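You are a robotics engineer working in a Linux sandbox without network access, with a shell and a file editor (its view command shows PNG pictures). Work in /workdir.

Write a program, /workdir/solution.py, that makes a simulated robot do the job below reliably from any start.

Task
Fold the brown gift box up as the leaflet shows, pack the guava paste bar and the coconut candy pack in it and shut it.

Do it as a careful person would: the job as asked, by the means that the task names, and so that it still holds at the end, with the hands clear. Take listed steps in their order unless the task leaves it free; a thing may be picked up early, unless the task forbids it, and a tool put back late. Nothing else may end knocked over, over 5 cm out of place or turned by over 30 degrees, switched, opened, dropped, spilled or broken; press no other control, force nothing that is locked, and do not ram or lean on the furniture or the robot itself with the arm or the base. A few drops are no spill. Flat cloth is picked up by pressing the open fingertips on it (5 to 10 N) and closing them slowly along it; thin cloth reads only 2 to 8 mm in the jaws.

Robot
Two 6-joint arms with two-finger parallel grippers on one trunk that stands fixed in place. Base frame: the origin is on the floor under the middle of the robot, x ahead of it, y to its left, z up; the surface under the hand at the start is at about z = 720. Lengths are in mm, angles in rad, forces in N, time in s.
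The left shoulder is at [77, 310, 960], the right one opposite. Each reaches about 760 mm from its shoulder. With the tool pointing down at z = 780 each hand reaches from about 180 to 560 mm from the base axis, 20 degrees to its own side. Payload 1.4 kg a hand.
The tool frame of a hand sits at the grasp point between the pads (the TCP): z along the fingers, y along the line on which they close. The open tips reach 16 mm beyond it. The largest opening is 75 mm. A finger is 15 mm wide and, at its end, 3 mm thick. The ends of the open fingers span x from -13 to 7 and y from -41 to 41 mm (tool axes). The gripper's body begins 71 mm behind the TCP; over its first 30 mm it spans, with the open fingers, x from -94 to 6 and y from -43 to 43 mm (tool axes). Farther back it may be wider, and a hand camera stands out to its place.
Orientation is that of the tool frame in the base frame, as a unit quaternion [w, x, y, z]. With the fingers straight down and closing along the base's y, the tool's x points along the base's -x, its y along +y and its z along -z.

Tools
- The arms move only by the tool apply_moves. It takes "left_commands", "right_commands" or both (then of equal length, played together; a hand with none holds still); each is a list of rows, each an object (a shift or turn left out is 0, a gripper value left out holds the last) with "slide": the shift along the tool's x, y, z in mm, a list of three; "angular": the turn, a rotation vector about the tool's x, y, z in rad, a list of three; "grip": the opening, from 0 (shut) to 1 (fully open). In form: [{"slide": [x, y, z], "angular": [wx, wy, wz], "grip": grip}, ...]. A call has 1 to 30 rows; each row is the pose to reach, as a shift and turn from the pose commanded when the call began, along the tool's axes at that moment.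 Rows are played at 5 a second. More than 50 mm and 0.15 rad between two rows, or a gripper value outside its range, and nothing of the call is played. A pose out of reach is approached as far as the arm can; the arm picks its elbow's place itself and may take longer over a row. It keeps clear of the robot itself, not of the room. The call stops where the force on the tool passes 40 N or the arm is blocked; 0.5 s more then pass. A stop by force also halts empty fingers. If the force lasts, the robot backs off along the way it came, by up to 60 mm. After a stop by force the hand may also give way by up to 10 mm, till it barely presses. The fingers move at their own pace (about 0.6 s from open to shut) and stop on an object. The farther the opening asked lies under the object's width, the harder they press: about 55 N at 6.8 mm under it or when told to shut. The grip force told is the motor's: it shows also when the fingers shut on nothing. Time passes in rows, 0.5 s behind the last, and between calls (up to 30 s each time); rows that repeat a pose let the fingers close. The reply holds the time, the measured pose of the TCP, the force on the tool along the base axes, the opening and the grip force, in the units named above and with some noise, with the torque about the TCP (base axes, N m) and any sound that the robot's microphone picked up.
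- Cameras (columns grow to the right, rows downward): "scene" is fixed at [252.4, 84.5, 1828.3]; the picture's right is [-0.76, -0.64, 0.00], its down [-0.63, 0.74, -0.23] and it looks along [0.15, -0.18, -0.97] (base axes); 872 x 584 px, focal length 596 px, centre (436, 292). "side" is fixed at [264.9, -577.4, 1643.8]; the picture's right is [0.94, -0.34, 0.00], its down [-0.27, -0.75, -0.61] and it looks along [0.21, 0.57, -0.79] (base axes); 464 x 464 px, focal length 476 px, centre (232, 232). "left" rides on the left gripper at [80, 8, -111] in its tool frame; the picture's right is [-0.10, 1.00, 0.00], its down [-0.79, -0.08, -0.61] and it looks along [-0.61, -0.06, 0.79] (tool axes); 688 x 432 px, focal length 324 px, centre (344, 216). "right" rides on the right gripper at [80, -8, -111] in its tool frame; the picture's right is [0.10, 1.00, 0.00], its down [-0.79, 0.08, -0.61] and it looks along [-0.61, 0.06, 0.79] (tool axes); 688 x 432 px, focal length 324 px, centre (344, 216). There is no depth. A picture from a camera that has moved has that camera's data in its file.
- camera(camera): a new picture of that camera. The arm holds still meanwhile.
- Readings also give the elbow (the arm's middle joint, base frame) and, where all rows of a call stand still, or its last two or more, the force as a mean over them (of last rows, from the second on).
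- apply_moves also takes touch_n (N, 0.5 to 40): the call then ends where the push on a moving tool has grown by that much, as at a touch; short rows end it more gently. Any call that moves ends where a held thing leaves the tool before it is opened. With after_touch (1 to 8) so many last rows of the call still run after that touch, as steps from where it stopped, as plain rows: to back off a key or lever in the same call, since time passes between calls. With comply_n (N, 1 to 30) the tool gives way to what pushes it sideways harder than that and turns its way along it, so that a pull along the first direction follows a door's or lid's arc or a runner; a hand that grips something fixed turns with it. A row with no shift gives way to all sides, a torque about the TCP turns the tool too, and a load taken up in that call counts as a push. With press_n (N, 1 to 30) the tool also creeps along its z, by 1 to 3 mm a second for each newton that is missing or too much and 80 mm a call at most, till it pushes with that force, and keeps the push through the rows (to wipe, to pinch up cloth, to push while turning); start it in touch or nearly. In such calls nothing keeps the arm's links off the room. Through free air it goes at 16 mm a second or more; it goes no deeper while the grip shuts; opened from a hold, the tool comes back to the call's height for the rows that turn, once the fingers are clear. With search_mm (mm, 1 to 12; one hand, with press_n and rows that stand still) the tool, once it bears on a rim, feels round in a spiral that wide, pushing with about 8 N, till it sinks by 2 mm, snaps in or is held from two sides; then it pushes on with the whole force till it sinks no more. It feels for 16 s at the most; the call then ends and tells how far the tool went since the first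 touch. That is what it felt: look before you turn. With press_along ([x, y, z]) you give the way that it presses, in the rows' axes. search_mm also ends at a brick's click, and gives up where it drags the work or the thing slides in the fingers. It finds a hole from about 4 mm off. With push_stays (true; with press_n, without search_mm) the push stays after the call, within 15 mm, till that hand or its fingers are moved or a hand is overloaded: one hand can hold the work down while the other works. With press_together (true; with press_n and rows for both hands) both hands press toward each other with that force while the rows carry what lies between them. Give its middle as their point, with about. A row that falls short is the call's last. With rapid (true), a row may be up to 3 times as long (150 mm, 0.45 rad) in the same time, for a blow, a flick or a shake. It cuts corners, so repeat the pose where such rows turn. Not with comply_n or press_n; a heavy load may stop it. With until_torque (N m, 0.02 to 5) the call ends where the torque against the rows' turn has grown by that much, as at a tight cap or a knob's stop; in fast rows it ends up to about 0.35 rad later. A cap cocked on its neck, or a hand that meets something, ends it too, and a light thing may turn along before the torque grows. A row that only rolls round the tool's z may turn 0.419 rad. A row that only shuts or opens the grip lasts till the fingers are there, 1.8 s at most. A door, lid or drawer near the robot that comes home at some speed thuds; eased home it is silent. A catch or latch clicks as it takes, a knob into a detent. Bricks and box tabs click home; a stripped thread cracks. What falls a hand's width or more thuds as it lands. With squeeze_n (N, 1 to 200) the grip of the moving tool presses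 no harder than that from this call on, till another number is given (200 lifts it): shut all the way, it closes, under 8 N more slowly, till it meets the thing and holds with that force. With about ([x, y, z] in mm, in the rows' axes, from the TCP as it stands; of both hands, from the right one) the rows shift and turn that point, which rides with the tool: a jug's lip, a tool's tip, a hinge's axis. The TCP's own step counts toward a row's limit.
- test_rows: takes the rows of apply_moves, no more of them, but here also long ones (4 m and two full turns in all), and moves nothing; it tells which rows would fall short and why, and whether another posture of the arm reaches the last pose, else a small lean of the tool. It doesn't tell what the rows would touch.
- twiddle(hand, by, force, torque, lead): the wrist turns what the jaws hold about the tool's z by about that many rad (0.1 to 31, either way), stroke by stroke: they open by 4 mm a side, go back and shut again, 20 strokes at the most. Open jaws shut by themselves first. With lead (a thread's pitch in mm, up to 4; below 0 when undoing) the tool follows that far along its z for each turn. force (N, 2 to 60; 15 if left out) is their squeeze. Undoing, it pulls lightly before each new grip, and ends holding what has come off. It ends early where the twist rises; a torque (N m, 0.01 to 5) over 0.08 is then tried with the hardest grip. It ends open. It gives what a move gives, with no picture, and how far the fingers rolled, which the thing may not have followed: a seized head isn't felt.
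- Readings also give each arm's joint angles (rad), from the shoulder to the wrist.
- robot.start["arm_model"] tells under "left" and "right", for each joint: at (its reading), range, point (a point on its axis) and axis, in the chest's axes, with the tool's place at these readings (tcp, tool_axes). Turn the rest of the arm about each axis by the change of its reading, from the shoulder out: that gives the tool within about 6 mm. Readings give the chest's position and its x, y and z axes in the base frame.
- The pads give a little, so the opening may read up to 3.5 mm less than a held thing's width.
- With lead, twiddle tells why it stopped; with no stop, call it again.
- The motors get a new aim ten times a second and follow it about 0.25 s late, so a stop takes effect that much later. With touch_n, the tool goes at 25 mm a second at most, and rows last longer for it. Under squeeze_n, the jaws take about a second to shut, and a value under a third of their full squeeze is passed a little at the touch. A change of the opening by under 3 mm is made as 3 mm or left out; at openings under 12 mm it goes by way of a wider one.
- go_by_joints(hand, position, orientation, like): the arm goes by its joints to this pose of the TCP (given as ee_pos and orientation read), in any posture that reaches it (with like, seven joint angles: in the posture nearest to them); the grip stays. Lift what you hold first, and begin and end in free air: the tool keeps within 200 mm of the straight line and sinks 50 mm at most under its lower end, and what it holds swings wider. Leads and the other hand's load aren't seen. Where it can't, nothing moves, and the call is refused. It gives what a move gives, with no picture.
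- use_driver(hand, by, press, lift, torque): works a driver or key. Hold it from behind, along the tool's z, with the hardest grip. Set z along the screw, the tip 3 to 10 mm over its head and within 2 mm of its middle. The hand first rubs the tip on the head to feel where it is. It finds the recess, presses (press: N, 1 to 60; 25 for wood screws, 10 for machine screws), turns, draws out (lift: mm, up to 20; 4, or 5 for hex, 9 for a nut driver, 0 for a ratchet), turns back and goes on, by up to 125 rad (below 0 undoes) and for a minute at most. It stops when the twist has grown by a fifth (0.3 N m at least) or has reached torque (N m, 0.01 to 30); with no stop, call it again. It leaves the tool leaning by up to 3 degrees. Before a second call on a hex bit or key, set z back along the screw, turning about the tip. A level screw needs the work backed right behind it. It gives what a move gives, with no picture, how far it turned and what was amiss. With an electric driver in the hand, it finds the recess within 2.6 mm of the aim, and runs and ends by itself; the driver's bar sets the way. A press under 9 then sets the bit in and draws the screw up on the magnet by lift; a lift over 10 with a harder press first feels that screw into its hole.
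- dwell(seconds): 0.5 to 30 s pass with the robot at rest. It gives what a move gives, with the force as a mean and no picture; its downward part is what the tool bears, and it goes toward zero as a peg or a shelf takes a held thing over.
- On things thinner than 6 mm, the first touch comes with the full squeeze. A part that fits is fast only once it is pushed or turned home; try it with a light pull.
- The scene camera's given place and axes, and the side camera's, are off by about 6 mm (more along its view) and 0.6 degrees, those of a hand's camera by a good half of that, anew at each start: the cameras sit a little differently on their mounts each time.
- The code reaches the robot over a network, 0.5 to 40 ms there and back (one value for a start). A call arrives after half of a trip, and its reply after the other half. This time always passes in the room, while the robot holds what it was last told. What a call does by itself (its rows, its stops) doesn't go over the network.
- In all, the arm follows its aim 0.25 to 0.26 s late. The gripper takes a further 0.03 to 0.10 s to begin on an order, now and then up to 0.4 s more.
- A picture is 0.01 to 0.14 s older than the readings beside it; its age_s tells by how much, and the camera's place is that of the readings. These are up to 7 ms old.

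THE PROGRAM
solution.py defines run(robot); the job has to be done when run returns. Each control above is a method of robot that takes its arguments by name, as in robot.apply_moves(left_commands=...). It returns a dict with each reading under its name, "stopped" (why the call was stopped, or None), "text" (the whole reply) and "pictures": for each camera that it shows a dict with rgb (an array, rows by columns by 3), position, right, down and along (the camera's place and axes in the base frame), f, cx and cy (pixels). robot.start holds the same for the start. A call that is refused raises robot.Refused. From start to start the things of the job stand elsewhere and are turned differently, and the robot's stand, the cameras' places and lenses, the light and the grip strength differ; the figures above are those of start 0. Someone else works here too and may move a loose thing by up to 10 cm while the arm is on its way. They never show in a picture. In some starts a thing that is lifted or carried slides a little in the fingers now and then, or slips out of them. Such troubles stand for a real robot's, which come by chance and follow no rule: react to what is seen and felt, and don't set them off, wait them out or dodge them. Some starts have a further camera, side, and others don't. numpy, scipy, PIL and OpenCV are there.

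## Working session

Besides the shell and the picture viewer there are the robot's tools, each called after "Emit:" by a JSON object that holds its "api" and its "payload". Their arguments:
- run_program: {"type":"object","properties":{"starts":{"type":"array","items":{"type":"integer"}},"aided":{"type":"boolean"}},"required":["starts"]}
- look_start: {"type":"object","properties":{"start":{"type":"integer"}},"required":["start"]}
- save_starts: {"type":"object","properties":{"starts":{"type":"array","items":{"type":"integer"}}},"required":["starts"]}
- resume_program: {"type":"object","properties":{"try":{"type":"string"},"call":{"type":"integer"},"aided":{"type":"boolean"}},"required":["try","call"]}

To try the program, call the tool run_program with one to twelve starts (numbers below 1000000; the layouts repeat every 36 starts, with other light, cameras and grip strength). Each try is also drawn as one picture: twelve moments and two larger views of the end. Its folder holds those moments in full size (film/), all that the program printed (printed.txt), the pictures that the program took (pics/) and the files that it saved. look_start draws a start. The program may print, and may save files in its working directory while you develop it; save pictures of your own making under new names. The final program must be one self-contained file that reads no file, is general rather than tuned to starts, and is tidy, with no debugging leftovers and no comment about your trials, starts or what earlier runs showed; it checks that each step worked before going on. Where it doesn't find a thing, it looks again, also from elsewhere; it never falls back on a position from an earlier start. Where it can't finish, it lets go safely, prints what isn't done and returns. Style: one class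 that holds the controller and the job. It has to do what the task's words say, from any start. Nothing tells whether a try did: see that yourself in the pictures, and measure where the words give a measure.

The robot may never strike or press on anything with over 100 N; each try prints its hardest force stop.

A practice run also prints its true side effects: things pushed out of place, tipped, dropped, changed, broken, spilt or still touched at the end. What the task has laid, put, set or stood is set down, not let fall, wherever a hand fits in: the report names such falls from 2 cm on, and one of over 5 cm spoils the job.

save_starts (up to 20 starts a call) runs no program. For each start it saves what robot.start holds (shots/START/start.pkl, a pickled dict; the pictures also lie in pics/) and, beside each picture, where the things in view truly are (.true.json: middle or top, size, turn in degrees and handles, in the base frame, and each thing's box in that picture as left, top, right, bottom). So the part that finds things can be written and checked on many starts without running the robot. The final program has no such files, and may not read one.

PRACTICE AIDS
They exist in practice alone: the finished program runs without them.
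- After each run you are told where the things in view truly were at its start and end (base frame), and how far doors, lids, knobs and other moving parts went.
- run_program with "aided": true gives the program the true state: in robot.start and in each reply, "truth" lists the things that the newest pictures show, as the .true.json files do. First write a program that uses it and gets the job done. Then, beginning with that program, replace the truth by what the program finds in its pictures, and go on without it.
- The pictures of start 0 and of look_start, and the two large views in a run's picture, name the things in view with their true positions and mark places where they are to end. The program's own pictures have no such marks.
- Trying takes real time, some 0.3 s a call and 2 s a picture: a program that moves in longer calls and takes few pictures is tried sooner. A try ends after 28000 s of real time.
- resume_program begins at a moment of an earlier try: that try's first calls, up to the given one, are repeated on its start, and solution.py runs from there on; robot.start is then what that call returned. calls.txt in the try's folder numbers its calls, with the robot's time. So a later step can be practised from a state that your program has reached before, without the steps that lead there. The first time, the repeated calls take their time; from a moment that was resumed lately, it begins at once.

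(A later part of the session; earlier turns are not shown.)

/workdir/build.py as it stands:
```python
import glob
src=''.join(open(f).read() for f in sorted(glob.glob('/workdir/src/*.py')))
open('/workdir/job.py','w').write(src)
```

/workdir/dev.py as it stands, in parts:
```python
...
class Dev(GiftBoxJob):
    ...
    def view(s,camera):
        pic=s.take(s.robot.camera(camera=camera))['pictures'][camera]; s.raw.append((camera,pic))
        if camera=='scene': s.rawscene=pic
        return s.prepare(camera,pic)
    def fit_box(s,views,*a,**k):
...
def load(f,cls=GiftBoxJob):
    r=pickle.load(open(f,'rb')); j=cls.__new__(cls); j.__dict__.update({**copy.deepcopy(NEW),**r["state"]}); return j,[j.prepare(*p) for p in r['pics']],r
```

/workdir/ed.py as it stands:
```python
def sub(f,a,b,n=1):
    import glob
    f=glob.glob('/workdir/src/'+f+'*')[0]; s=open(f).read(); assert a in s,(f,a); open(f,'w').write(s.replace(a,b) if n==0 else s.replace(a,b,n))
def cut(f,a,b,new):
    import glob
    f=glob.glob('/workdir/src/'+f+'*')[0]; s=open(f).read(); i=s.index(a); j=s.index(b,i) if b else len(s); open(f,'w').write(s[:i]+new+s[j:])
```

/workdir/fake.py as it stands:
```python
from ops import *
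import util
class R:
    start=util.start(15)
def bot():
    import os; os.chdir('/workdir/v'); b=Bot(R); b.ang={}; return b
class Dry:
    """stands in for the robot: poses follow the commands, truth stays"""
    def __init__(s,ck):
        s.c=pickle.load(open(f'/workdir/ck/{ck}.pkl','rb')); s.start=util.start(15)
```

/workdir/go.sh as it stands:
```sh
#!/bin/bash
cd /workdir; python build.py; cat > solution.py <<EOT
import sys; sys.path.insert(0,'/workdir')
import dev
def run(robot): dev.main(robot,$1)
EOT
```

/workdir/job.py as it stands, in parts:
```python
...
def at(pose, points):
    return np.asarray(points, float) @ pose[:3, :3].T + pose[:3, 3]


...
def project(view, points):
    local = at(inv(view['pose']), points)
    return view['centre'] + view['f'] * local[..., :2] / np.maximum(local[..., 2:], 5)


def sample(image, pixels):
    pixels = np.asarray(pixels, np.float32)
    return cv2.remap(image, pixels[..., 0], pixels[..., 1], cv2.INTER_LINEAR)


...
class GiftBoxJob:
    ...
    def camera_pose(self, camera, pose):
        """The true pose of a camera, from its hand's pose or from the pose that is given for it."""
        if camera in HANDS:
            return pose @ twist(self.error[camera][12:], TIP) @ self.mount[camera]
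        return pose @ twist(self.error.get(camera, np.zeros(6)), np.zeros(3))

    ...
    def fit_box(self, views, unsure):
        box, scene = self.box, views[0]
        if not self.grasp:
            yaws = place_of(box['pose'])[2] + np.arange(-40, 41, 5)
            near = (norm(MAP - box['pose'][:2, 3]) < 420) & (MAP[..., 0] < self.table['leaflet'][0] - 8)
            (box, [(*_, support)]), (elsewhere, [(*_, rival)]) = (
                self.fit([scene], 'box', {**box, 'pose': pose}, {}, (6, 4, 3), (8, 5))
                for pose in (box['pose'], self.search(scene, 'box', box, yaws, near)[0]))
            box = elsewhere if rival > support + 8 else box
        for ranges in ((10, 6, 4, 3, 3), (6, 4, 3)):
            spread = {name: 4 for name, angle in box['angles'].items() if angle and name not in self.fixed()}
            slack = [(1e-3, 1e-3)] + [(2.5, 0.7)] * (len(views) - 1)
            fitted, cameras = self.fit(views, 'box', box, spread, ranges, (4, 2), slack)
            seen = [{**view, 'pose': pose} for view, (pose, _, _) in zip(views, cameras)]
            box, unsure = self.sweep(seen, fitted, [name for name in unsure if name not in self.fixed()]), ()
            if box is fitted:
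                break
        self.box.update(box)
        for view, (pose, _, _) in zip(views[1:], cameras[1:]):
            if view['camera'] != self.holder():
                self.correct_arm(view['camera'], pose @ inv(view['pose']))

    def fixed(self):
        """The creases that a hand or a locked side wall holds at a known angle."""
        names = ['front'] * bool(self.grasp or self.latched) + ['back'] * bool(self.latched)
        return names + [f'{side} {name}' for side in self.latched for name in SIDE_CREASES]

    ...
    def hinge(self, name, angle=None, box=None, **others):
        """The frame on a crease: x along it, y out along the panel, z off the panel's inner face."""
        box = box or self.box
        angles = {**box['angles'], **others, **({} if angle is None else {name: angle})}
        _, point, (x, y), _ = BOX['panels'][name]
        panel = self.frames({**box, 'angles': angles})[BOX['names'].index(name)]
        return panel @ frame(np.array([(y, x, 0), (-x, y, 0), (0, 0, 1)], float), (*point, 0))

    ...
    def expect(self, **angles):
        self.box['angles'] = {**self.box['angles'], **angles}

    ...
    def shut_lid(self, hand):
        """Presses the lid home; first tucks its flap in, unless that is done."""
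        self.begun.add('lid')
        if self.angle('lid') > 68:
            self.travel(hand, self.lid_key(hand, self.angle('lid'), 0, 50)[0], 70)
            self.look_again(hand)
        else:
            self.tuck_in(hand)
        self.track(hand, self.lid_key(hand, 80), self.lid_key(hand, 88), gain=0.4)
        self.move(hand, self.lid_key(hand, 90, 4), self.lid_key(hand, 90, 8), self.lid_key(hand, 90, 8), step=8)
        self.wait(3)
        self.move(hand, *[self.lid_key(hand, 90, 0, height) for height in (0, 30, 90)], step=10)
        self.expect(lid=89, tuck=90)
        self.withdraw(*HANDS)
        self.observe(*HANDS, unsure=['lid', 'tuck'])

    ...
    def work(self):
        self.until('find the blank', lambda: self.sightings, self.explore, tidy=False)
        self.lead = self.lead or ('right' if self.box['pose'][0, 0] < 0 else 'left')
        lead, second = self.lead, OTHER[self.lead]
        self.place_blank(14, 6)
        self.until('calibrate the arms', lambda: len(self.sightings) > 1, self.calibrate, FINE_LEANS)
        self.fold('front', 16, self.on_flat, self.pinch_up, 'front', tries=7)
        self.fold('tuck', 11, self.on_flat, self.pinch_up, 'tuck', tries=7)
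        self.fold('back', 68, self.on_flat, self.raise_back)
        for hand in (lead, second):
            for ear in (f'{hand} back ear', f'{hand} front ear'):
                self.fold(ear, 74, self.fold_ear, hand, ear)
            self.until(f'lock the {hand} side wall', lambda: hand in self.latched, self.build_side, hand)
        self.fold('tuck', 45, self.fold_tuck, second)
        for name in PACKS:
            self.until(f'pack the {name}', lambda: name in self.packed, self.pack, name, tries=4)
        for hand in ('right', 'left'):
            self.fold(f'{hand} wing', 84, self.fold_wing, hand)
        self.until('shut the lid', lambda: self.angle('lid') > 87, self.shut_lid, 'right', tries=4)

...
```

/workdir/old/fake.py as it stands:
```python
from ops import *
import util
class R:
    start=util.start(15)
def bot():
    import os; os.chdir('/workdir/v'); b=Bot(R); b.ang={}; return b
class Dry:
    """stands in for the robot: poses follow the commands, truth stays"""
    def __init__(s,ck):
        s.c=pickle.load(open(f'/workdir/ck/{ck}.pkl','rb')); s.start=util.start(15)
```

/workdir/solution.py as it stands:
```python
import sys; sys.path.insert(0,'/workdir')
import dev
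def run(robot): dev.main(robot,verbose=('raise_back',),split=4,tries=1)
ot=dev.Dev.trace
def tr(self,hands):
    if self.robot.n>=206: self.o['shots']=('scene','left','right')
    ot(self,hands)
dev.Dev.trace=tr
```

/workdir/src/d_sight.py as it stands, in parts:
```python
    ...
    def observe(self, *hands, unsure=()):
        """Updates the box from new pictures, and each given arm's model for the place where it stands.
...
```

View /workdir/v/ov.png

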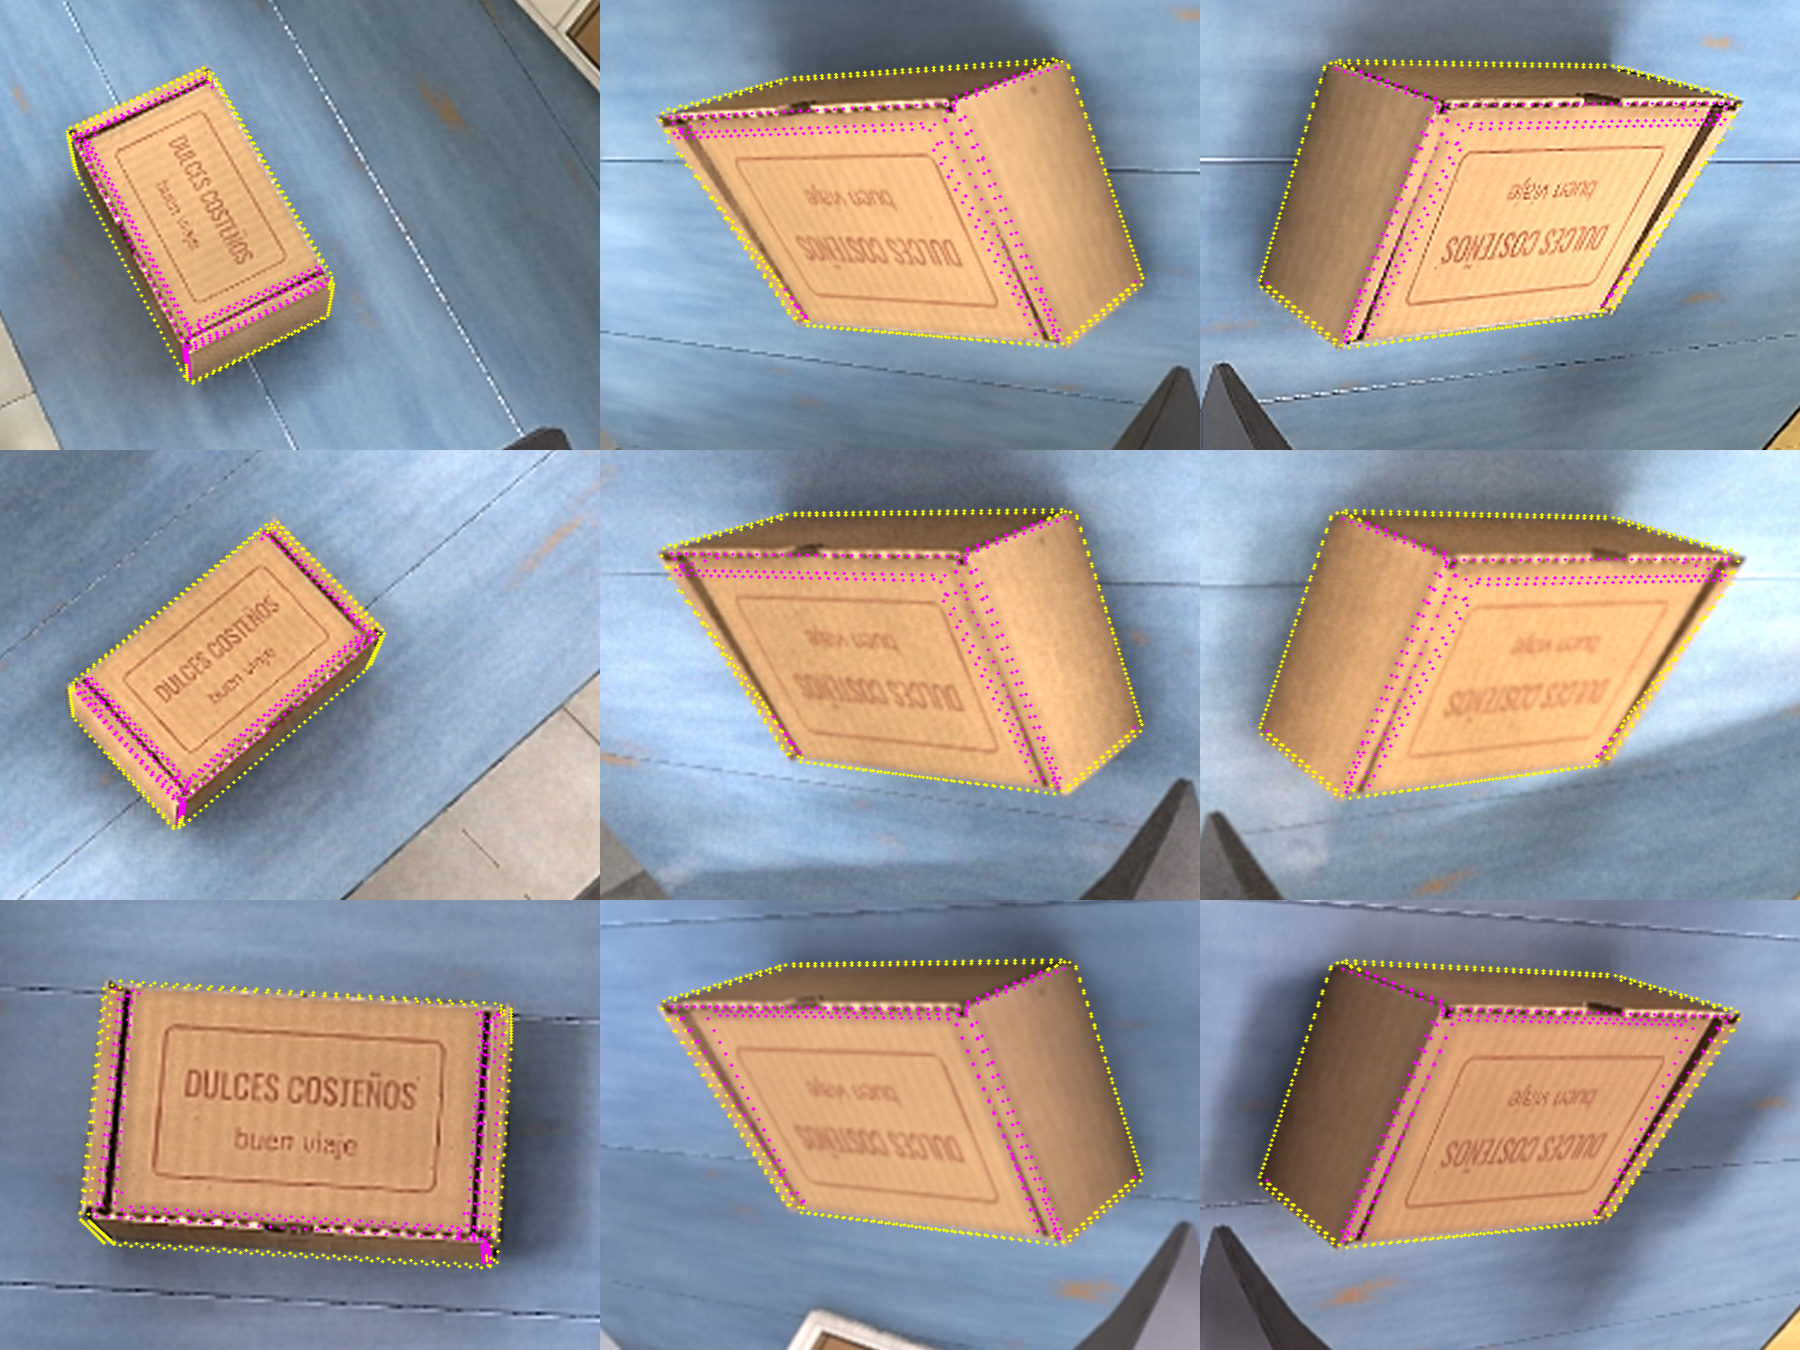

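```bash
cd /workdir; cat > e.py <<'EOF'
from ed import *
sub('d',"""        self.box.update(box)
        for view, (pose""","""        self.box.update(box)
        for view, (pose""")
sub('d',"""    def fixed(self):""",'''    def measure_lid(self, views):
        """Sets the lid to the angle at which its print looks the same from both hands."""
        x, y = np.meshgrid(np.arange(-72, 72, 0.75), np.arange(3, 97, 0.75))
        face = np.dstack([x, y, np.full(x.shape, -1.5)])
        cameras = [{**view, 'pose': self.camera_pose(view['camera'], self.pose[view['camera']])} for view in views]

        def likeness(angle):
            points = at(self.hinge('lid', angle), face)
            a, b = (sample(view['log'][..., 1], project(view, points)) for view in cameras)
            a, b = (np.clip(patch - cv2.GaussianBlur(patch, (0, 0), 4), -0.1, 0.1) for patch in (a, b))
            return cv2.matchTemplate(a, b[6:-6, 6:-6], cv2.TM_CCOEFF_NORMED).max()

        score, angle = max((likeness(angle), angle) for angle in np.arange(60, 98, 0.5))
        if score > 0.45:
            self.expect(lid=angle)
        return score, angle

    def fixed(self):''')
EOF
python e.py; python build.py; cat > t10.py <<'EOF'
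from dev import *
for f in sorted(glob.glob('runs/0[789]*/rec/obs*.pkl')):
    if int(f[-7:-4])<450: continue
    r=pickle.load(open(f,'rb'))
    if r['where']!='shut_lid' or len(r['pics'])<3: continue
    j,v,r=load(f); j.fit_box(v,*r['args']); a=j.angle('lid'); t=time.time()
    s=j.measure_lid(v[1:]); T=r['T'].get('lid',{})
    print(f[5:17],f[-7:-4],'fit %.1f'%a,'print %.2f %.1f'%s,'true',T.get('now'),T.get('old',''),'%.2fs'%(time.time()-t))
EOF
python t10.py
```

```text
075_start26/ 529 fit 83.0 print 0.83 83.0 true 81.3 True 0.22s
076_start26/ 530 fit 86.4 print 0.86 93.5 true 91.4  0.23s
077_start2/r 535 fit 86.4 print 0.89 93.5 true 91.4 True 0.23s
083_start44/ 596 fit 86.5 print 0.79 93.5 true 91.5 True 0.23s
083_start45/ 581 fit 86.1 print 0.87 93.0 true 91.4 True 0.24s
083_start49/ 603 fit 86.3 print 0.88 93.0 true 91.5 True 0.25s
083_start50/ 622 fit 86.2 print 0.89 93.5 true 91.4 True 0.21s
083_start52/ 594 fit 86.3 print 0.90 93.5 true 91.4 True 0.24s
083_start57/ 568 fit 86.4 print 0.85 93.0 true 91.4 True 0.24s
086_start39/ 577 fit 95.6 print 0.90 93.5 true 91.4 True 0.24s
086_start56/ 574 fit 96.2 print 0.87 93.5 true 91.4 True 0.24s
086_start58/ 574 fit 94.2 print 0.87 93.5 true 91.4 True 0.23s
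086_start59/ 566 fit 86.4 print 0.88 93.5 true 91.4  0.23s
086_start59/ 578 fit 86.4 print 0.88 93.5 true 91.5  0.23s
086_start59/ 590 fit 86.4 print 0.89 93.5 true 91.5  0.22s
086_start59/ 602 fit 86.4 print 0.88 93.5 true 91.5  0.22s
086_start63/ 556 fit 97.2 print 0.85 93.0 true 91.4 True 0.21s
086_start64/ 613 fit 86.4 print 0.82 93.5 true 91.5  0.20s
086_start64/ 625 fit 94.4 print 0.84 93.5 true 91.5  0.21s
086_start68/ 584 fit 95.6 print 0.89 93.5 true 91.4 True 0.21s
086_start69/ 578 fit 96.7 print 0.89 93.5 true 91.4  0.22s
086_start70/ 615 fit 97.3 print 0.86 93.0 true 91.4 True 0.21s
086_start71/ 574 fit 94.4 print 0.86 93.5 true 91.4 True 0.22s
```

```bash
cd /workdir; cat > e.py <<'EOF'
from ed import *
sub('d',"""            self.expect(lid=angle)
        return score, angle
""","""            self.expect(lid=angle)
""")
sub('f',"        self.observe(*HANDS, unsure=['lid', 'tuck'])","        self.measure_lid(self.observe(*HANDS, unsure=['lid', 'tuck'])[1:])")
sub('h',"self.angle('lid') > 87","self.angle('lid') > 90")
EOF
python e.py; cat src/g_packs.py; sed -n '/def spot_pack/,$p' src/d_sight.py
```

```text
    # ---- The packs.

    def room(self, points):
        """How far points on the table lie from the ways that the blank and the hands have still to go."""
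        room = np.full(len(points), np.inf)
        flat, work = self.flat_place(), self.work_place()
        lanes = [] if len(self.latched) == 2 else [(work[0] + SIDE_LANE[0], 0, *SIDE_LANE[1:])]
        places = [place_of(self.box['pose'])]
        if self.angle('back') < 50:
            places.append(places[0] + self.offset_from(flat))
            lanes.append((flat[0] + PLOUGH_LANE[0], -SIGN[self.lead] * PLOUGH_LANE[2] / 2, PLOUGH_LANE[1], PLOUGH_LANE[2] / 2))
        places.append(places[-1] + np.r_[work[:2] - places[-1][:2], wrap(work[2] - places[-1][2])])
        for k, (a, b) in enumerate(zip(places, places[1:]), 2):
            angles = {**self.box['angles'], **({'back': 90} if k == len(places) else {})}
            for place in np.linspace(a, b, 2 + int(abs(a[2] - b[2]) / 8)):
                blank = dict(shape=BOX, pose=on_table(*place), angles=angles)
                room = np.minimum(room, self.distance(blank, np.c_[points, np.full(len(points), TABLE + 2)]) - 12)
        for x, y, depth, length in lanes:
            room = np.minimum(room, (np.abs(points - (x, y)) - (depth, length)).max(1))
        return room

    @staticmethod
    def footprint(name, pose):
        return at(pose, SHAPES[name]['points'][::4])[:, :2]

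    def over_box(self, name):
        """How far the pack's nearest and farthest points lie outside the finished box's floor."""
        if len(self.latched) < 2 or name not in self.things:
            return np.inf, np.inf
        points = at(inv(self.box['pose']) @ self.things[name]['pose'], SHAPES[name]['points'])[:, :2]
        outside = (np.abs(points) - (80, 50)).max(1)
        return outside.min(), outside.max()

    @staticmethod
    def lookout(pose):
        """The pose, over a grip on a pack, from which the hand's camera sees all of the pack."""
        return raised(pose @ frame(np.eye(3), (22, 0, -50)), 32)

    def choose_grip(self, name, plain=False):
        """A hand, its pose on the pack, and that pose as seen from the pack; plain: fit for packing."""
        x, y, yaw = place_of(self.things[name]['pose'])
        level = 30 * (self.over_box(name)[0] < 0)
        for hand in HANDS[::1 if y > 0 else -1][:1 if plain else 2]:
            for tilt, shift, skew in PACK_GRIPS[:1] if plain else PACK_GRIPS:
                grip, options = frame(lean(0, tilt), (-shift, 0, 5), TIP), []
                for azimuth in (yaw + skew, yaw + skew + 180):
                    pose = raised(on_table(x, y, azimuth), level) @ grip
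                    margin = self.reachable(hand, [pose, raised(pose, 45), self.lookout(pose)])
                    options.append((min(margin, 60) + cos_sin(azimuth - 45 * SIGN[hand])[0], pose))
                margin, pose = max(options, key=lambda option: option[0])
                if margin > 9:
                    return hand, pose, grip
        return None

    def drag(self, name):
        """Slides a pack that the fingers cannot get round toward its side of the table, under a fingertip."""
        start = self.things[name]['pose'][:3, 3] + (0, 0, PACKS[name][2])
        hand = 'left' if start[1] > 0 else 'right'
        s, (dx, dy, _) = SIGN[hand], start - self.arm[hand]['points'][0]
        ways = [np.linspace(start, start + (*130 * cos_sin(heading), 0), 7) for heading in range(0, 360, 15)]
        way = min(ways, key=lambda way: norm(way[-1, :2] - (400, -s * 380))
                  + 3 * max(60 - self.distance(self.box, way[1:]).min(), 0))
        rotations = [lean(np.degrees(np.arctan2(dy, dx)), tilt, 90 * s) for tilt in (10, 25, 40, 55, 65)]
        rotation = next((rotation for rotation in rotations if self.reachable(
            hand, [frame(rotation, point, TIP) for point in (start + (0, 0, 40), start, way[-1])], 0) > 10), None)
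        if rotation is None:
            raise Setback(f'the {name} is out of reach')

        def key(point, height=0, weight=0, rows=1):
            return self.bearing(hand, frame(rotation, point + (0, 0, height), TIP), weight), 0, rows

        if hand == self.holder():
            self.release_box()
        self.travel(hand, key(start, 40)[0], 0)
        self.track(hand, key(start, 14), key(start, 8), gain=0.7)
        self.move(hand, key(start, rows=2), key(start, 0, 3, 3), *[key(point, 0, 3) for point in way], step=10)
        self.move(hand, key(way[-1], rows=2), key(way[-1], 60))
        self.things[name]['pose'] = on_table(*way[-1, :2], place_of(self.things[name]['pose'])[2])
        self.withdraw(hand, wide=True)
        self.observe()
        self.track_packs()

    def hover(self, name, plain):
        """Brings a hand close over a pack, following it till the hand's camera shows it where it is thought to be."""
        choice = self.choose_grip(name, plain)
        hand, doubted = choice and choice[0], False
        if hand and hand == self.holder():
            self.release_box()
        for _ in range(5):
            if not choice or choice[0] != hand:
                break
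            self.travel(hand, self.lookout(choice[1]), OPEN)
            pack, score = self.spot_pack(name, self.view(hand), self.things[name]['pose'][:2, 3])
            if score < 0.4:
                del self.things[name]
                raise Setback(f'the {name} is gone')
            self.things[name] = pack
            before, choice = choice, self.choose_grip(name, plain)
            if choice and choice[0] == hand and rows_between(before[1], choice[1], 22, 0.26) == 1:
                self.track(hand, (raised(choice[1], 45), OPEN), (raised(choice[1], 26), OPEN), step=15)
                close, score = self.spot_pack(name, self.view(hand), pack['pose'][:2, 3])
                if doubted or score > 0.35 and norm(close['pose'][:2, 3] - pack['pose'][:2, 3]) < 15:
                    return choice
                doubted = True
        raise Setback(f'the {name} does not lie within reach')

    def pick(self, name, plain=False):
        """Takes a pack up gently; returns the hand and its pose as seen from the pack."""
        hand, pose, grip = self.hover(name, plain)
        self.track(hand, (raised(pose, 8), OPEN), (pose, OPEN, 2), gain=0.7)
        self.move(hand, (self.aim[hand], 0, 7), squeeze_n=12)
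        self.things[name].update(held=hand, home=pose)
        self.carry_pack(name, raised(pose, 16))
        return hand, grip

    def in_fingers(self, name):
        hand = self.things.get(name, {}).get('held')
        return hand and abs(self.opening(hand) - PACKS[name][1] + 1) < 6

    def check_hold(self, name):
        if not self.in_fingers(name):
            raise Setback(f'the {name} is not in the fingers')

    def carry_pack(self, name, pose, *further):
        """Carries the pack in a straight line, turning it the way round that the wrist allows."""
        hand = self.things[name]['held']
        halfway = self.chain(hand, (self.aim_q[hand] + self.posture(hand, pose)[0]) / 2)[0]
        halfway[:3, 3] = (self.aim[hand][:3, 3] + pose[:3, 3]) / 2
        self.move(hand, *[(key, 0) for key in (halfway, pose, *further)])
        self.check_hold(name)

    def lower_pack(self, name, *poses):
        for pose in poses:
            self.track(self.things[name]['held'], (pose, 0), gain=0.7)
            self.check_hold(name)

    def put(self, name, pose, rise):
        """Lowers the hand with the pack to a pose, lets go and draws the hand up."""
        hand = self.things[name]['held']
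        self.lower_pack(name, *[raised(pose, height) for height in (10, 2, 0)])
        width = self.opening(hand) + 9
        self.move(hand, (self.aim[hand], width, 4))
        self.things[name] = dict(shape=SHAPES[name], pose=on_table(*place_of(pose)), angles={})
        self.move(hand, (raised(self.aim[hand], rise), width), squeeze_n=200)

    def put_back(self, name):
        """Sets a pack down where it was taken up."""
        home, here = self.things[name]['home'], self.pose[self.things[name]['held']]
        top = TABLE + (100 if norm(here[:2, 3] - self.box['pose'][:2, 3]) < 170 else 36)
        self.carry_pack(name, raised(here, max(top - here[2, 3], 0)))
        self.carry_pack(name, raised(home, top - home[2, 3]))
        self.put(name, home, 60)

    def parking_spots(self, name, hand):
        """Poses beside the work for a pack, the best first."""
        base, foot = self.arm[hand]['points'][0][:2], self.table['leaflet'][0]
        spots = [on_table(x, -SIGN[hand] * y, azimuth) for x in range(290, 580, 20) for y in range(320, 530, 15)
                 for azimuth in (0, -45, 45, 90 * SIGN[hand]) if 300 < norm((x, -SIGN[hand] * y) - base) < 500]
        prints = np.array([self.footprint(name, spot) for spot in spots])
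        points = prints.reshape(-1, 2)
        margins = [self.room(points), points[:, 0] - self.table['front'], foot - points[:, 0],
                   self.table['sides'][1] - points[:, 1], points[:, 1] - self.table['sides'][0]]
        for other in PACKS:
            if other != name and other in self.things:
                margins.append(norm(points - self.things[other]['pose'][:2, 3]) - 90)
        margins = np.min(margins, 0).reshape(len(spots), -1).min(1)
        here = self.things[name]['pose'][:2, 3]
        merits = np.minimum(margins, 30) - [norm(spot[:2, 3] - here) / 40 + 4 * abs(spot[1, 0]) for spot in spots]
        return [spots[k] for k in np.argsort(-merits)]

    def park(self, name):
        """Moves a pack out of the way, to where a hand takes it up easily."""
        if name not in self.things:
            return self.find_pack(name)
        if not self.choose_grip(name):
            return self.drag(name)
        hand, grip = self.pick(name)
        plain = frame(lean(0, PACK_GRIPS[0][0]), (0, 0, 5), TIP)
        goal = next((spot for spot in self.parking_spots(name, hand) if self.reachable(
            hand, [spot @ grip, spot @ plain, self.lookout(spot @ plain)]) > 20), self.things[name]['pose'])
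        self.carry_pack(name, raised(goal @ grip, 16))
        self.put(name, goal @ grip, 60)
        self.things[name]['pose'], self.parked[name] = goal, goal[:2, 3]
        self.withdraw(hand, wide=True)
        self.observe()

    def misplaced(self, name):
        pack = self.things.get(name)
        if not pack or not self.choose_grip(name, True):
            return True
        moved = name not in self.parked or norm(pack['pose'][:2, 3] - self.parked[name]) > 25
        return moved and self.room(self.footprint(name, pack['pose'])).min() < 0

    def track_packs(self):
        """Updates the loose packs from the scene camera's picture, and notes those that lie in the box."""
        for name in PACKS:
            if name not in self.packed:
                pack, score = self.spot_pack(name, self.scene)
                if score > 0.62:
                    self.things[name] = pack
                self.until(f'find the {name}', lambda: name in self.things, self.find_pack, name, tidy=False)
                if self.over_box(name)[1] < 9:
                    self.packed.append(name)
                    del self.things[name]

    def make_room(self):
        """Parks the loose packs that are in the way or hard to take."""
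        self.track_packs()
        for name in PACKS:
            self.until(f'move the {name} aside', lambda: name in self.packed or not self.misplaced(name),
                       self.park, name, tidy=False, tries=6)

    def pack(self, name):
        """Lays a pack into the box, along it and on top of what is there."""
        level = 3 + sum(PACKS[other][2] for other in self.packed)
        self.release_box()
        hand, grip = self.pick(name, plain=True)
        s = SIGN[hand]

        def goal(out=0, height=level):
            return self.box['pose'] @ frame(rz(90 + 90 * s), (s * out, 4, height)) @ grip

        self.carry_pack(name, goal(215, 16), goal(175, 82))
        self.observe(hand)
        self.carry_pack(name, goal(0, 82))
        self.lower_pack(name, goal(0, 74), goal(0, 50))
        self.put(name, goal(), 85 - level)
        self.withdraw(hand)
        self.observe(hand)
        self.track_packs()
    def spot_pack(self, name, view, near=None):
        """Looks for a pack in a picture; returns it and how well it matches."""
        foot, low, high = self.table['leaflet']
        x, y = MAP[..., 0], MAP[..., 1]
        allowed = (x > self.table['front']) & (x < foot + 150 * ((y < low - 30) | (y > high + 30)))
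        if near is not None:
            allowed &= norm(MAP - near) < 200
        pack = dict(shape=SHAPES[name], pose=on_table(*(near if near is not None else (450, 0)), 0), angles={})
        pack['pose'], score = self.search(view, name, pack, range(0, 180, 10), allowed)
        ranges = (12, 8, 5, 3) if view['camera'] in HANDS else (4, 3, 3)
        return self.fit([view], name, pack, {}, ranges, (8, 6))[0], score

    def find_pack(self, name):
        """Searches with the fixed cameras, with the hands out of their way, then with the hands' own cameras."""
        hands = [hand for hand in HANDS if hand != self.holder()]

        def views():
            for wide in (True, False):
                self.withdraw(*hands, wide=wide)
                yield from (self.view(camera) for camera in ('scene', 'side') if camera in self.robot.start['pictures'])
            for hand in hands:
                for x, y in itertools.product((340, 470), (170, 400)):
                    pose = frame(lean(0, 0), (x, -SIGN[hand] * y, TABLE + 170), TIP)
                    q, margin = self.posture(hand, pose)
                    if margin > 0.05 and self.clearance(hand, q, OPEN) > 20:
                        self.travel(hand, pose, OPEN)
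                        yield self.view(hand)
                self.withdraw(hand)

        found, best = None, 0.42
        for view in views():
            pack, score = self.spot_pack(name, view)
            if score > best:
                found, best = pack, score
            if best > 0.62:
                break
        self.withdraw(*hands)
        if not found:
            raise Setback(f'the {name} is not to be seen')
        self.things[name] = found

    def explore(self):
        """Finds the blank, the table, the leaflet and the packs, and calibrates the arms roughly."""
        scene = self.prepare('scene', self.robot.start['pictures']['scene'])
        for again in (False, True):
            if again:
                self.withdraw(*HANDS, wide=True)
                scene = self.view('scene')
            self.box['pose'], score = self.search(scene, 'box', self.box, range(0, 360, 6))
            self.survey(scene)
        if score < 0.45:
            raise Setback('the blank is not to be seen')
        self.calibrate(ROUGH_LEANS)
        self.survey(self.scene)
```

```bash
cd /workdir; ./go.sh ""; python dryrun.py 0 2>&1 | tail -3
```

```text
    a, b = (sample(view['log'][..., 1], project(view, points)) for view in cameras)
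    ^^^^
ValueError: not enough values to unpack (expected 2, got 0)
```

```bash
cd /workdir; grep -n "observe" dryrun.py dry.py fake.py | head; sed -n 1,40p dryrun.py
```

```text
dryrun.py:54:    def observe(s,*h,unsure=()):
import util,sys,time,traceback,collections,pickle
from job import *
import job
np.set_printoptions(precision=0,suppress=True,linewidth=170)
class Dry(GiftBoxJob):
    def __init__(s,n,move=None):
        class R: start=util.start(n)
        s.T=util.truth(n); super().__init__(R); s.bad={}; s.rows=0; s.calls=0; s.pics=0; s.low=[]; s.log=[]; s.mv=move
    def where(s):
        st=[f.name for f in traceback.extract_stack() if f.filename.endswith('job.py')]
        st=[x for x in st if x not in('run','work','until','fold','play','move','move_hands','on_flat','<lambda>','track','make_room','hold_box')]
        return '/'.join(st[-3:])
    def note(s,k,v,t=''):
        k=s.where()+':'+k; s.bad[k]=min(s.bad.get(k,(1e9,)),(round(float(v),2),t))
    def play(s,paths,**o):
        s.calls+=1; n=len(next(iter(paths.values()))); s.rows+=n; w=s.where()
        for i in range(n):
            for h,p in paths.items():
                pose,width=p[i]
                if norm(pose[:3,3]-s.aim[h][:3,3])>49 or norm(turn_of(pose[:3,:3]@s.aim[h][:3,:3].T))>.148: s.note('step',0)
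                q,m=s.ik(h,pose)
                if m<.03: s.note(h+' joint%d'%(1+np.minimum(q-LOWER,UPPER-q).argmin()),m,f'call{s.calls} row{i}/{n}')
                s.aim_q[h]=q; s.aim[h]=pose; s.width[h]=width
                if i%2==0 or i==n-1:
                    r=s.headroom(h,q,width)
                    b=s.balls(h,q,width)
                    if r<0: k=(b[:-14,0]-b[:-14,3]).argmin(); s.note(h+' head',r,f'call{s.calls} row{i}/{n} ball{k} {b[k]}')
                    if ('travel' in w or 'withdraw' in w):
                        c=s.clearance(h,q,width)
                        if c<8: s.note(h+' clear',c,f'row{i}/{n} other%.0f box%.0f'%(ball_gap(b,s.balls(OTHER[h],s.aim_q[OTHER[h]],s.width[OTHER[h]])),(s.distance(s.box,b[:,:3])-b[:,3]).min()))
                    if not any(k in w for k in('pick','put','pack','park')):
                        lo=b[b[:,2]-b[:,3]<TABLE+30]
                        if len(lo):
                            s.low.append((w,lo,s.lead,s.flat_place() if s.lead else None,s.work_place()))
                            for k in PACKS:
                                if k in s.things:
                                    d=(s.distance(s.things[k],lo[:,:3])-lo[:,3]).min()
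                                    if d<8: s.note('pack',d)
            if i%2==0:
                g=ball_gap(*[s.balls(h,s.aim_q[h],s.width[h]) for h in HANDS])
```

Emit:
{"api": "run_program", "payload": {"starts": [72,74,78,79,82,89,90,91,96,98,101,102], "aided": true}}

```text
start 72: the program ran to its end; ended at 866 s after 568 calls; force stops 0; side effects: none; picture: runs/096_start72/film.png
truly, at the start (base frame, mm): brown gift box middle [388.0, -30.0, 721.0], turned -74.0 degrees; guava paste bar middle [537.0, 251.0, 730.0], turned 142.0 degrees; brown gift box inside top [392.0, -29.0, 723.0], turned -74.0 degrees; coconut candy pack middle [570.0, -299.0, 729.0], turned 52.0 degrees; brown gift box right inner wall middle [441.0, -212.0, 721.0], turned to -0.0 degrees (shut 90.0, open 0.0); brown gift box left inner wall middle [335.0, 151.0, 721.0], turned to -0.0 degrees (shut 90.0, open 0.0); brown gift box right wall top middle [431.0, -179.0, 721.0], turned to -0.0 degrees (shut 90.0, open 0.0); brown gift box right front ear middle [340.0, -156.0, 721.0], turned to -0.0 degrees (shut 90.0, open 0.0); brown gift box left wall top middle [344.0, 118.0, 721.0], turned to -0.0 degrees (shut 90.0, open 0.0)
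truly, at the end (base frame, mm): brown gift box middle [422.0, 3.0, 721.0], turned -90.0 degrees; guava paste bar middle [425.0, 1.0, 733.0], turned 91.0 degrees; brown gift box inside top [426.0, 3.0, 723.0], turned -90.0 degrees; coconut candy pack middle [426.0, 1.0, 752.0], turned 90.0 degrees; brown gift box left wall top middle [422.0, 88.0, 784.0], turned to 94.6 degrees (shut 90.0, open 0.0); brown gift box right wall top middle [422.0, -82.0, 784.0], turned to 94.6 degrees (shut 90.0, open 0.0); brown gift box left outer wall middle [422.0, 92.0, 753.0], turned to 89.6 degrees (shut 90.0, open 0.0); brown gift box left front ear middle [393.0, 88.0, 752.0], turned to 89.4 degrees (shut 90.0, open 0.0); brown gift box right outer wall middle [422.0, -86.0, 753.0], turned to 89.6 degrees (shut 90.0, open 0.0); brown gift box right front ear middle [393.0, -82.0, 752.0], turned to 89.4 degrees (shut 90.0, open 0.0); brown gift box left inner wall middle [422.0, 84.0, 753.0], turned to 84.7 degrees (shut 90.0, open 0.0); brown gift box right inner wall middle [422.0, -78.0, 753.0], turned to 84.7 degrees (shut 90.0, open 0.0); brown gift box left lid wing middle [424.0, 78.0, 759.0], turned to 95.6 degrees (shut 90.0, open 0.0); brown gift box right lid wing middle [423.0, -73.0, 759.0], turned to 92.2 degrees (shut 90.0, open 0.0); brown gift box left back ear middle [451.0, 88.0, 751.0], turned to 89.5 degrees (shut 90.0, open 0.0); brown gift box right back ear middle [450.0, -82.0, 751.0], turned to 89.5 degrees (shut 90.0, open 0.0)
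truly, parts that move: brown gift box right inner wall turns from 90 (shut) to 0 (open) degrees: -0 at the start, -0 to 109 on the way, 84.7 at the end; brown gift box left inner wall turns from 90 (shut) to 0 (open) degrees: -0 at the start, -0 to 109.4 on the way, 84.7 at the end; brown gift box right wall top turns from 90 (shut) to 0 (open) degrees: -0 at the start, -0.1 to 99.4 on the way, 94.6 at the end; brown gift box right front ear turns from 90 (shut) to 0 (open) degrees: -0 at the start, -0 to 155.9 on the way, 89.4 at the end; brown gift box left wall top turns from 90 (shut) to 0 (open) degrees: -0 at the start, -0 to 99.3 on the way, 94.6 at the end; brown gift box right outer wall turns from 90 (shut) to 0 (open) degrees: -0 at the start, -0 to 90.4 on the way, 89.6 at the end; brown gift box front wall turns from 90 (shut) to 0 (open) degrees: 0 at the start, 0 to 91.2 on the way, 89.2 at the end; brown gift box left front ear turns from 90 (shut) to 0 (open) degrees: -0 at the start, -0 to 153.9 on the way, 89.4 at the end
The box is folded, packed and shut.

start 74: the program ran to its end; ended at 870 s after 578 calls; force stops 0; side effects: none; picture: runs/096_start74/film.png
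truly, at the start (base frame, mm): brown gift box middle [471.0, -177.0, 721.0], turned 136.0 degrees; guava paste bar middle [426.0, 210.0, 730.0], turned 43.0 degrees; brown gift box inside top [469.0, -180.0, 723.0], turned 136.0 degrees; coconut candy pack middle [481.0, -487.0, 729.0], turned -155.0 degrees; brown gift box tuck flap middle [303.0, -351.0, 721.0], turned to -0.0 degrees (shut 90.0, open 0.0); brown gift box left lid wing middle [429.0, -365.0, 721.0], turned to 0.0 degrees (shut 90.0, open 0.0); brown gift box lid middle [357.0, -295.0, 721.0], turned to -0.0 degrees (shut 90.0, open 0.0); brown gift box right lid wing middle [285.0, -226.0, 721.0], turned to 0.0 degrees (shut 90.0, open 0.0); brown gift box left back ear middle [492.0, -311.0, 721.0], turned to 0.0 degrees (shut 90.0, open 0.0)
truly, at the end (base frame, mm): brown gift box middle [421.0, 3.0, 722.0], turned -89.0 degrees; guava paste bar middle [424.0, 0.0, 733.0], turned -90.0 degrees; brown gift box inside top [425.0, 3.0, 723.0], turned -89.0 degrees; coconut candy pack middle [427.0, 4.0, 752.0], turned -89.0 degrees; brown gift box left wall top middle [420.0, 88.0, 784.0], turned to 94.9 degrees (shut 90.0, open 0.0); brown gift box right wall top middle [422.0, -82.0, 784.0], turned to 94.4 degrees (shut 90.0, open 0.0); brown gift box left outer wall middle [420.0, 91.0, 753.0], turned to 89.6 degrees (shut 90.0, open 0.0); brown gift box left front ear middle [391.0, 87.0, 752.0], turned to 89.4 degrees (shut 90.0, open 0.0); brown gift box right outer wall middle [422.0, -86.0, 753.0], turned to 89.6 degrees (shut 90.0, open 0.0); brown gift box right front ear middle [393.0, -83.0, 752.0], turned to 89.4 degrees (shut 90.0, open 0.0); brown gift box left inner wall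 middle [420.0, 84.0, 753.0], turned to 84.5 degrees (shut 90.0, open 0.0); brown gift box right inner wall middle [422.0, -79.0, 753.0], turned to 84.9 degrees (shut 90.0, open 0.0); brown gift box left lid wing middle [421.0, 78.0, 759.0], turned to 95.6 degrees (shut 90.0, open 0.0); brown gift box right lid wing middle [424.0, -72.0, 759.0], turned to 94.7 degrees (shut 90.0, open 0.0); brown gift box left back ear middle [448.0, 88.0, 751.0], turned to 89.5 degrees (shut 90.0, open 0.0); brown gift box right back ear middle [450.0, -82.0, 751.0], turned to 89.5 degrees (shut 90.0, open 0.0)
truly, parts that move: brown gift box tuck flap turns from 90 (shut) to 0 (open) degrees: -0 at the start, -0 to 120.6 on the way, 88.1 at the end; brown gift box left lid wing turns from 90 (shut) to 0 (open) degrees: 0 at the start, -1.5 to 166.6 on the way, 95.6 at the end; brown gift box lid turns from 90 (shut) to 0 (open) degrees: -0 at the start, -52.2 to 91.5 on the way, 91.4 at the end; brown gift box right lid wing turns from 90 (shut) to 0 (open) degrees: 0 at the start, 0 to 165.9 on the way, 94.7 at the end; brown gift box left back ear turns from 90 (shut) to 0 (open) degrees: 0 at the start, -71.9 to 142.2 on the way, 89.5 at the end; brown gift box back wall turns from 90 (shut) to 0 (open) degrees: -0 at the start, -0 to 159.2 on the way, 91 at the end; brown gift box right back ear turns from 90 (shut) to 0 (open) degrees: 0 at the start, -71.9 to 146.3 on the way, 89.5 at the end; brown gift box left outer wall turns from 90 (shut) to 0 (open) degrees: -0 at the start, -0 to 90.4 on the way, 89.6 at the end
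The box is folded, packed and shut.

start 78: the program ran to its end; ended at 852 s after 575 calls; force stops 0; side effects: none; picture: runs/096_start78/film.png
truly, at the start (base frame, mm): brown gift box middle [452.0, -65.0, 721.0], turned 60.0 degrees; guava paste bar middle [503.0, 244.0, 730.0], turned -75.0 degrees; brown gift box inside top [449.0, -63.0, 723.0], turned 60.0 degrees; coconut candy pack middle [455.0, -285.0, 729.0], turned 118.0 degrees; brown gift box tuck flap middle [242.0, 55.0, 721.0], turned to -0.0 degrees (shut 90.0, open 0.0); brown gift box lid middle [309.0, 16.0, 721.0], turned to -0.0 degrees (shut 90.0, open 0.0); brown gift box right lid wing middle [359.0, 103.0, 721.0], turned to 0.0 degrees (shut 90.0, open 0.0); brown gift box left lid wing middle [260.0, -71.0, 721.0], turned to 0.0 degrees (shut 90.0, open 0.0); brown gift box back wall middle [380.0, -24.0, 721.0], turned to -0.0 degrees (shut 90.0, open 0.0); brown gift box right back ear middle [435.0, 69.0, 721.0], turned to 0.0 degrees (shut 90.0, open 0.0); brown gift box left back ear middle [328.0, -118.0, 721.0], turned to 0.0 degrees (shut 90.0, open 0.0); brown gift box left inner wall middle [359.0, -229.0, 721.0], turned to -0.0 degrees (shut 90.0, open 0.0); brown gift box left wall top middle [376.0, -200.0, 721.0], turned to -0.0 degrees (shut 90.0, open 0.0); brown gift box left outer wall middle [393.0, -169.0, 721.0], turned to -0.0 degrees (shut 90.0, open 0.0); brown gift box left front ear middle [470.0, -199.0, 721.0], turned to -0.0 degrees (shut 90.0, open 0.0); brown gift box right outer wall middle [512.0, 39.0, 721.0], turned to -0.0 degrees (shut 90.0, open 0.0)
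truly, at the end (base frame, mm): brown gift box middle [433.0, -4.0, 721.0], turned -88.0 degrees; guava paste bar middle [440.0, -4.0, 733.0], turned -88.0 degrees; brown gift box inside top [436.0, -3.0, 723.0], turned -88.0 degrees; coconut candy pack middle [438.0, 3.0, 752.0], turned -90.0 degrees; brown gift box right wall top middle [435.0, -89.0, 784.0], turned to 93.0 degrees (shut 90.0, open 0.0); brown gift box left wall top middle [430.0, 82.0, 784.0], turned to 94.8 degrees (shut 90.0, open 0.0); brown gift box right front ear middle [406.0, -90.0, 752.0], turned to 89.4 degrees (shut 90.0, open 0.0); brown gift box right outer wall middle [435.0, -92.0, 753.0], turned to 89.6 degrees (shut 90.0, open 0.0); brown gift box right inner wall middle [435.0, -85.0, 753.0], turned to 86.3 degrees (shut 90.0, open 0.0); brown gift box left outer wall middle [430.0, 85.0, 753.0], turned to 89.6 degrees (shut 90.0, open 0.0); brown gift box right lid wing middle [436.0, -78.0, 759.0], turned to 95.3 degrees (shut 90.0, open 0.0); brown gift box left front ear middle [401.0, 81.0, 752.0], turned to 89.4 degrees (shut 90.0, open 0.0); brown gift box right back ear middle [463.0, -88.0, 751.0], turned to 89.5 degrees (shut 90.0, open 0.0); brown gift box left inner wall middle [430.0, 78.0, 753.0], turned to 84.5 degrees (shut 90.0, open 0.0); brown gift box left lid wing middle [432.0, 71.0, 759.0], turned to 94.9 degrees (shut 90.0, open 0.0); brown gift box left back ear middle [458.0, 82.0, 751.0], turned to 89.5 degrees (shut 90.0, open 0.0)
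truly, parts that move: brown gift box tuck flap turns from 90 (shut) to 0 (open) degrees: -0 at the start, -0 to 126.5 on the way, 88.2 at the end; brown gift box lid turns from 90 (shut) to 0 (open) degrees: -0 at the start, -49.6 to 91.4 on the way, 91.4 at the end; brown gift box right lid wing turns from 90 (shut) to 0 (open) degrees: 0 at the start, -0.9 to 167 on the way, 95.3 at the end; brown gift box left lid wing turns from 90 (shut) to 0 (open) degrees: 0 at the start, 0 to 166.2 on the way, 94.9 at the end; brown gift box back wall turns from 90 (shut) to 0 (open) degrees: -0 at the start, -0.1 to 159.5 on the way, 91.2 at the end; brown gift box right back ear turns from 90 (shut) to 0 (open) degrees: 0 at the start, -72.7 to 142.8 on the way, 89.5 at the end; brown gift box left back ear turns from 90 (shut) to 0 (open) degrees: 0 at the start, -72.7 to 150.6 on the way, 89.5 at the end; brown gift box left inner wall turns from 90 (shut) to 0 (open) degrees: -0 at the start, -0 to 109.5 on the way, 84.5 at the end
The box is folded, packed and shut.

start 79: the program ran to its end; ended at 157 s after 152 calls; force stops 0; side effects: none; picture: runs/096_start79/film.png
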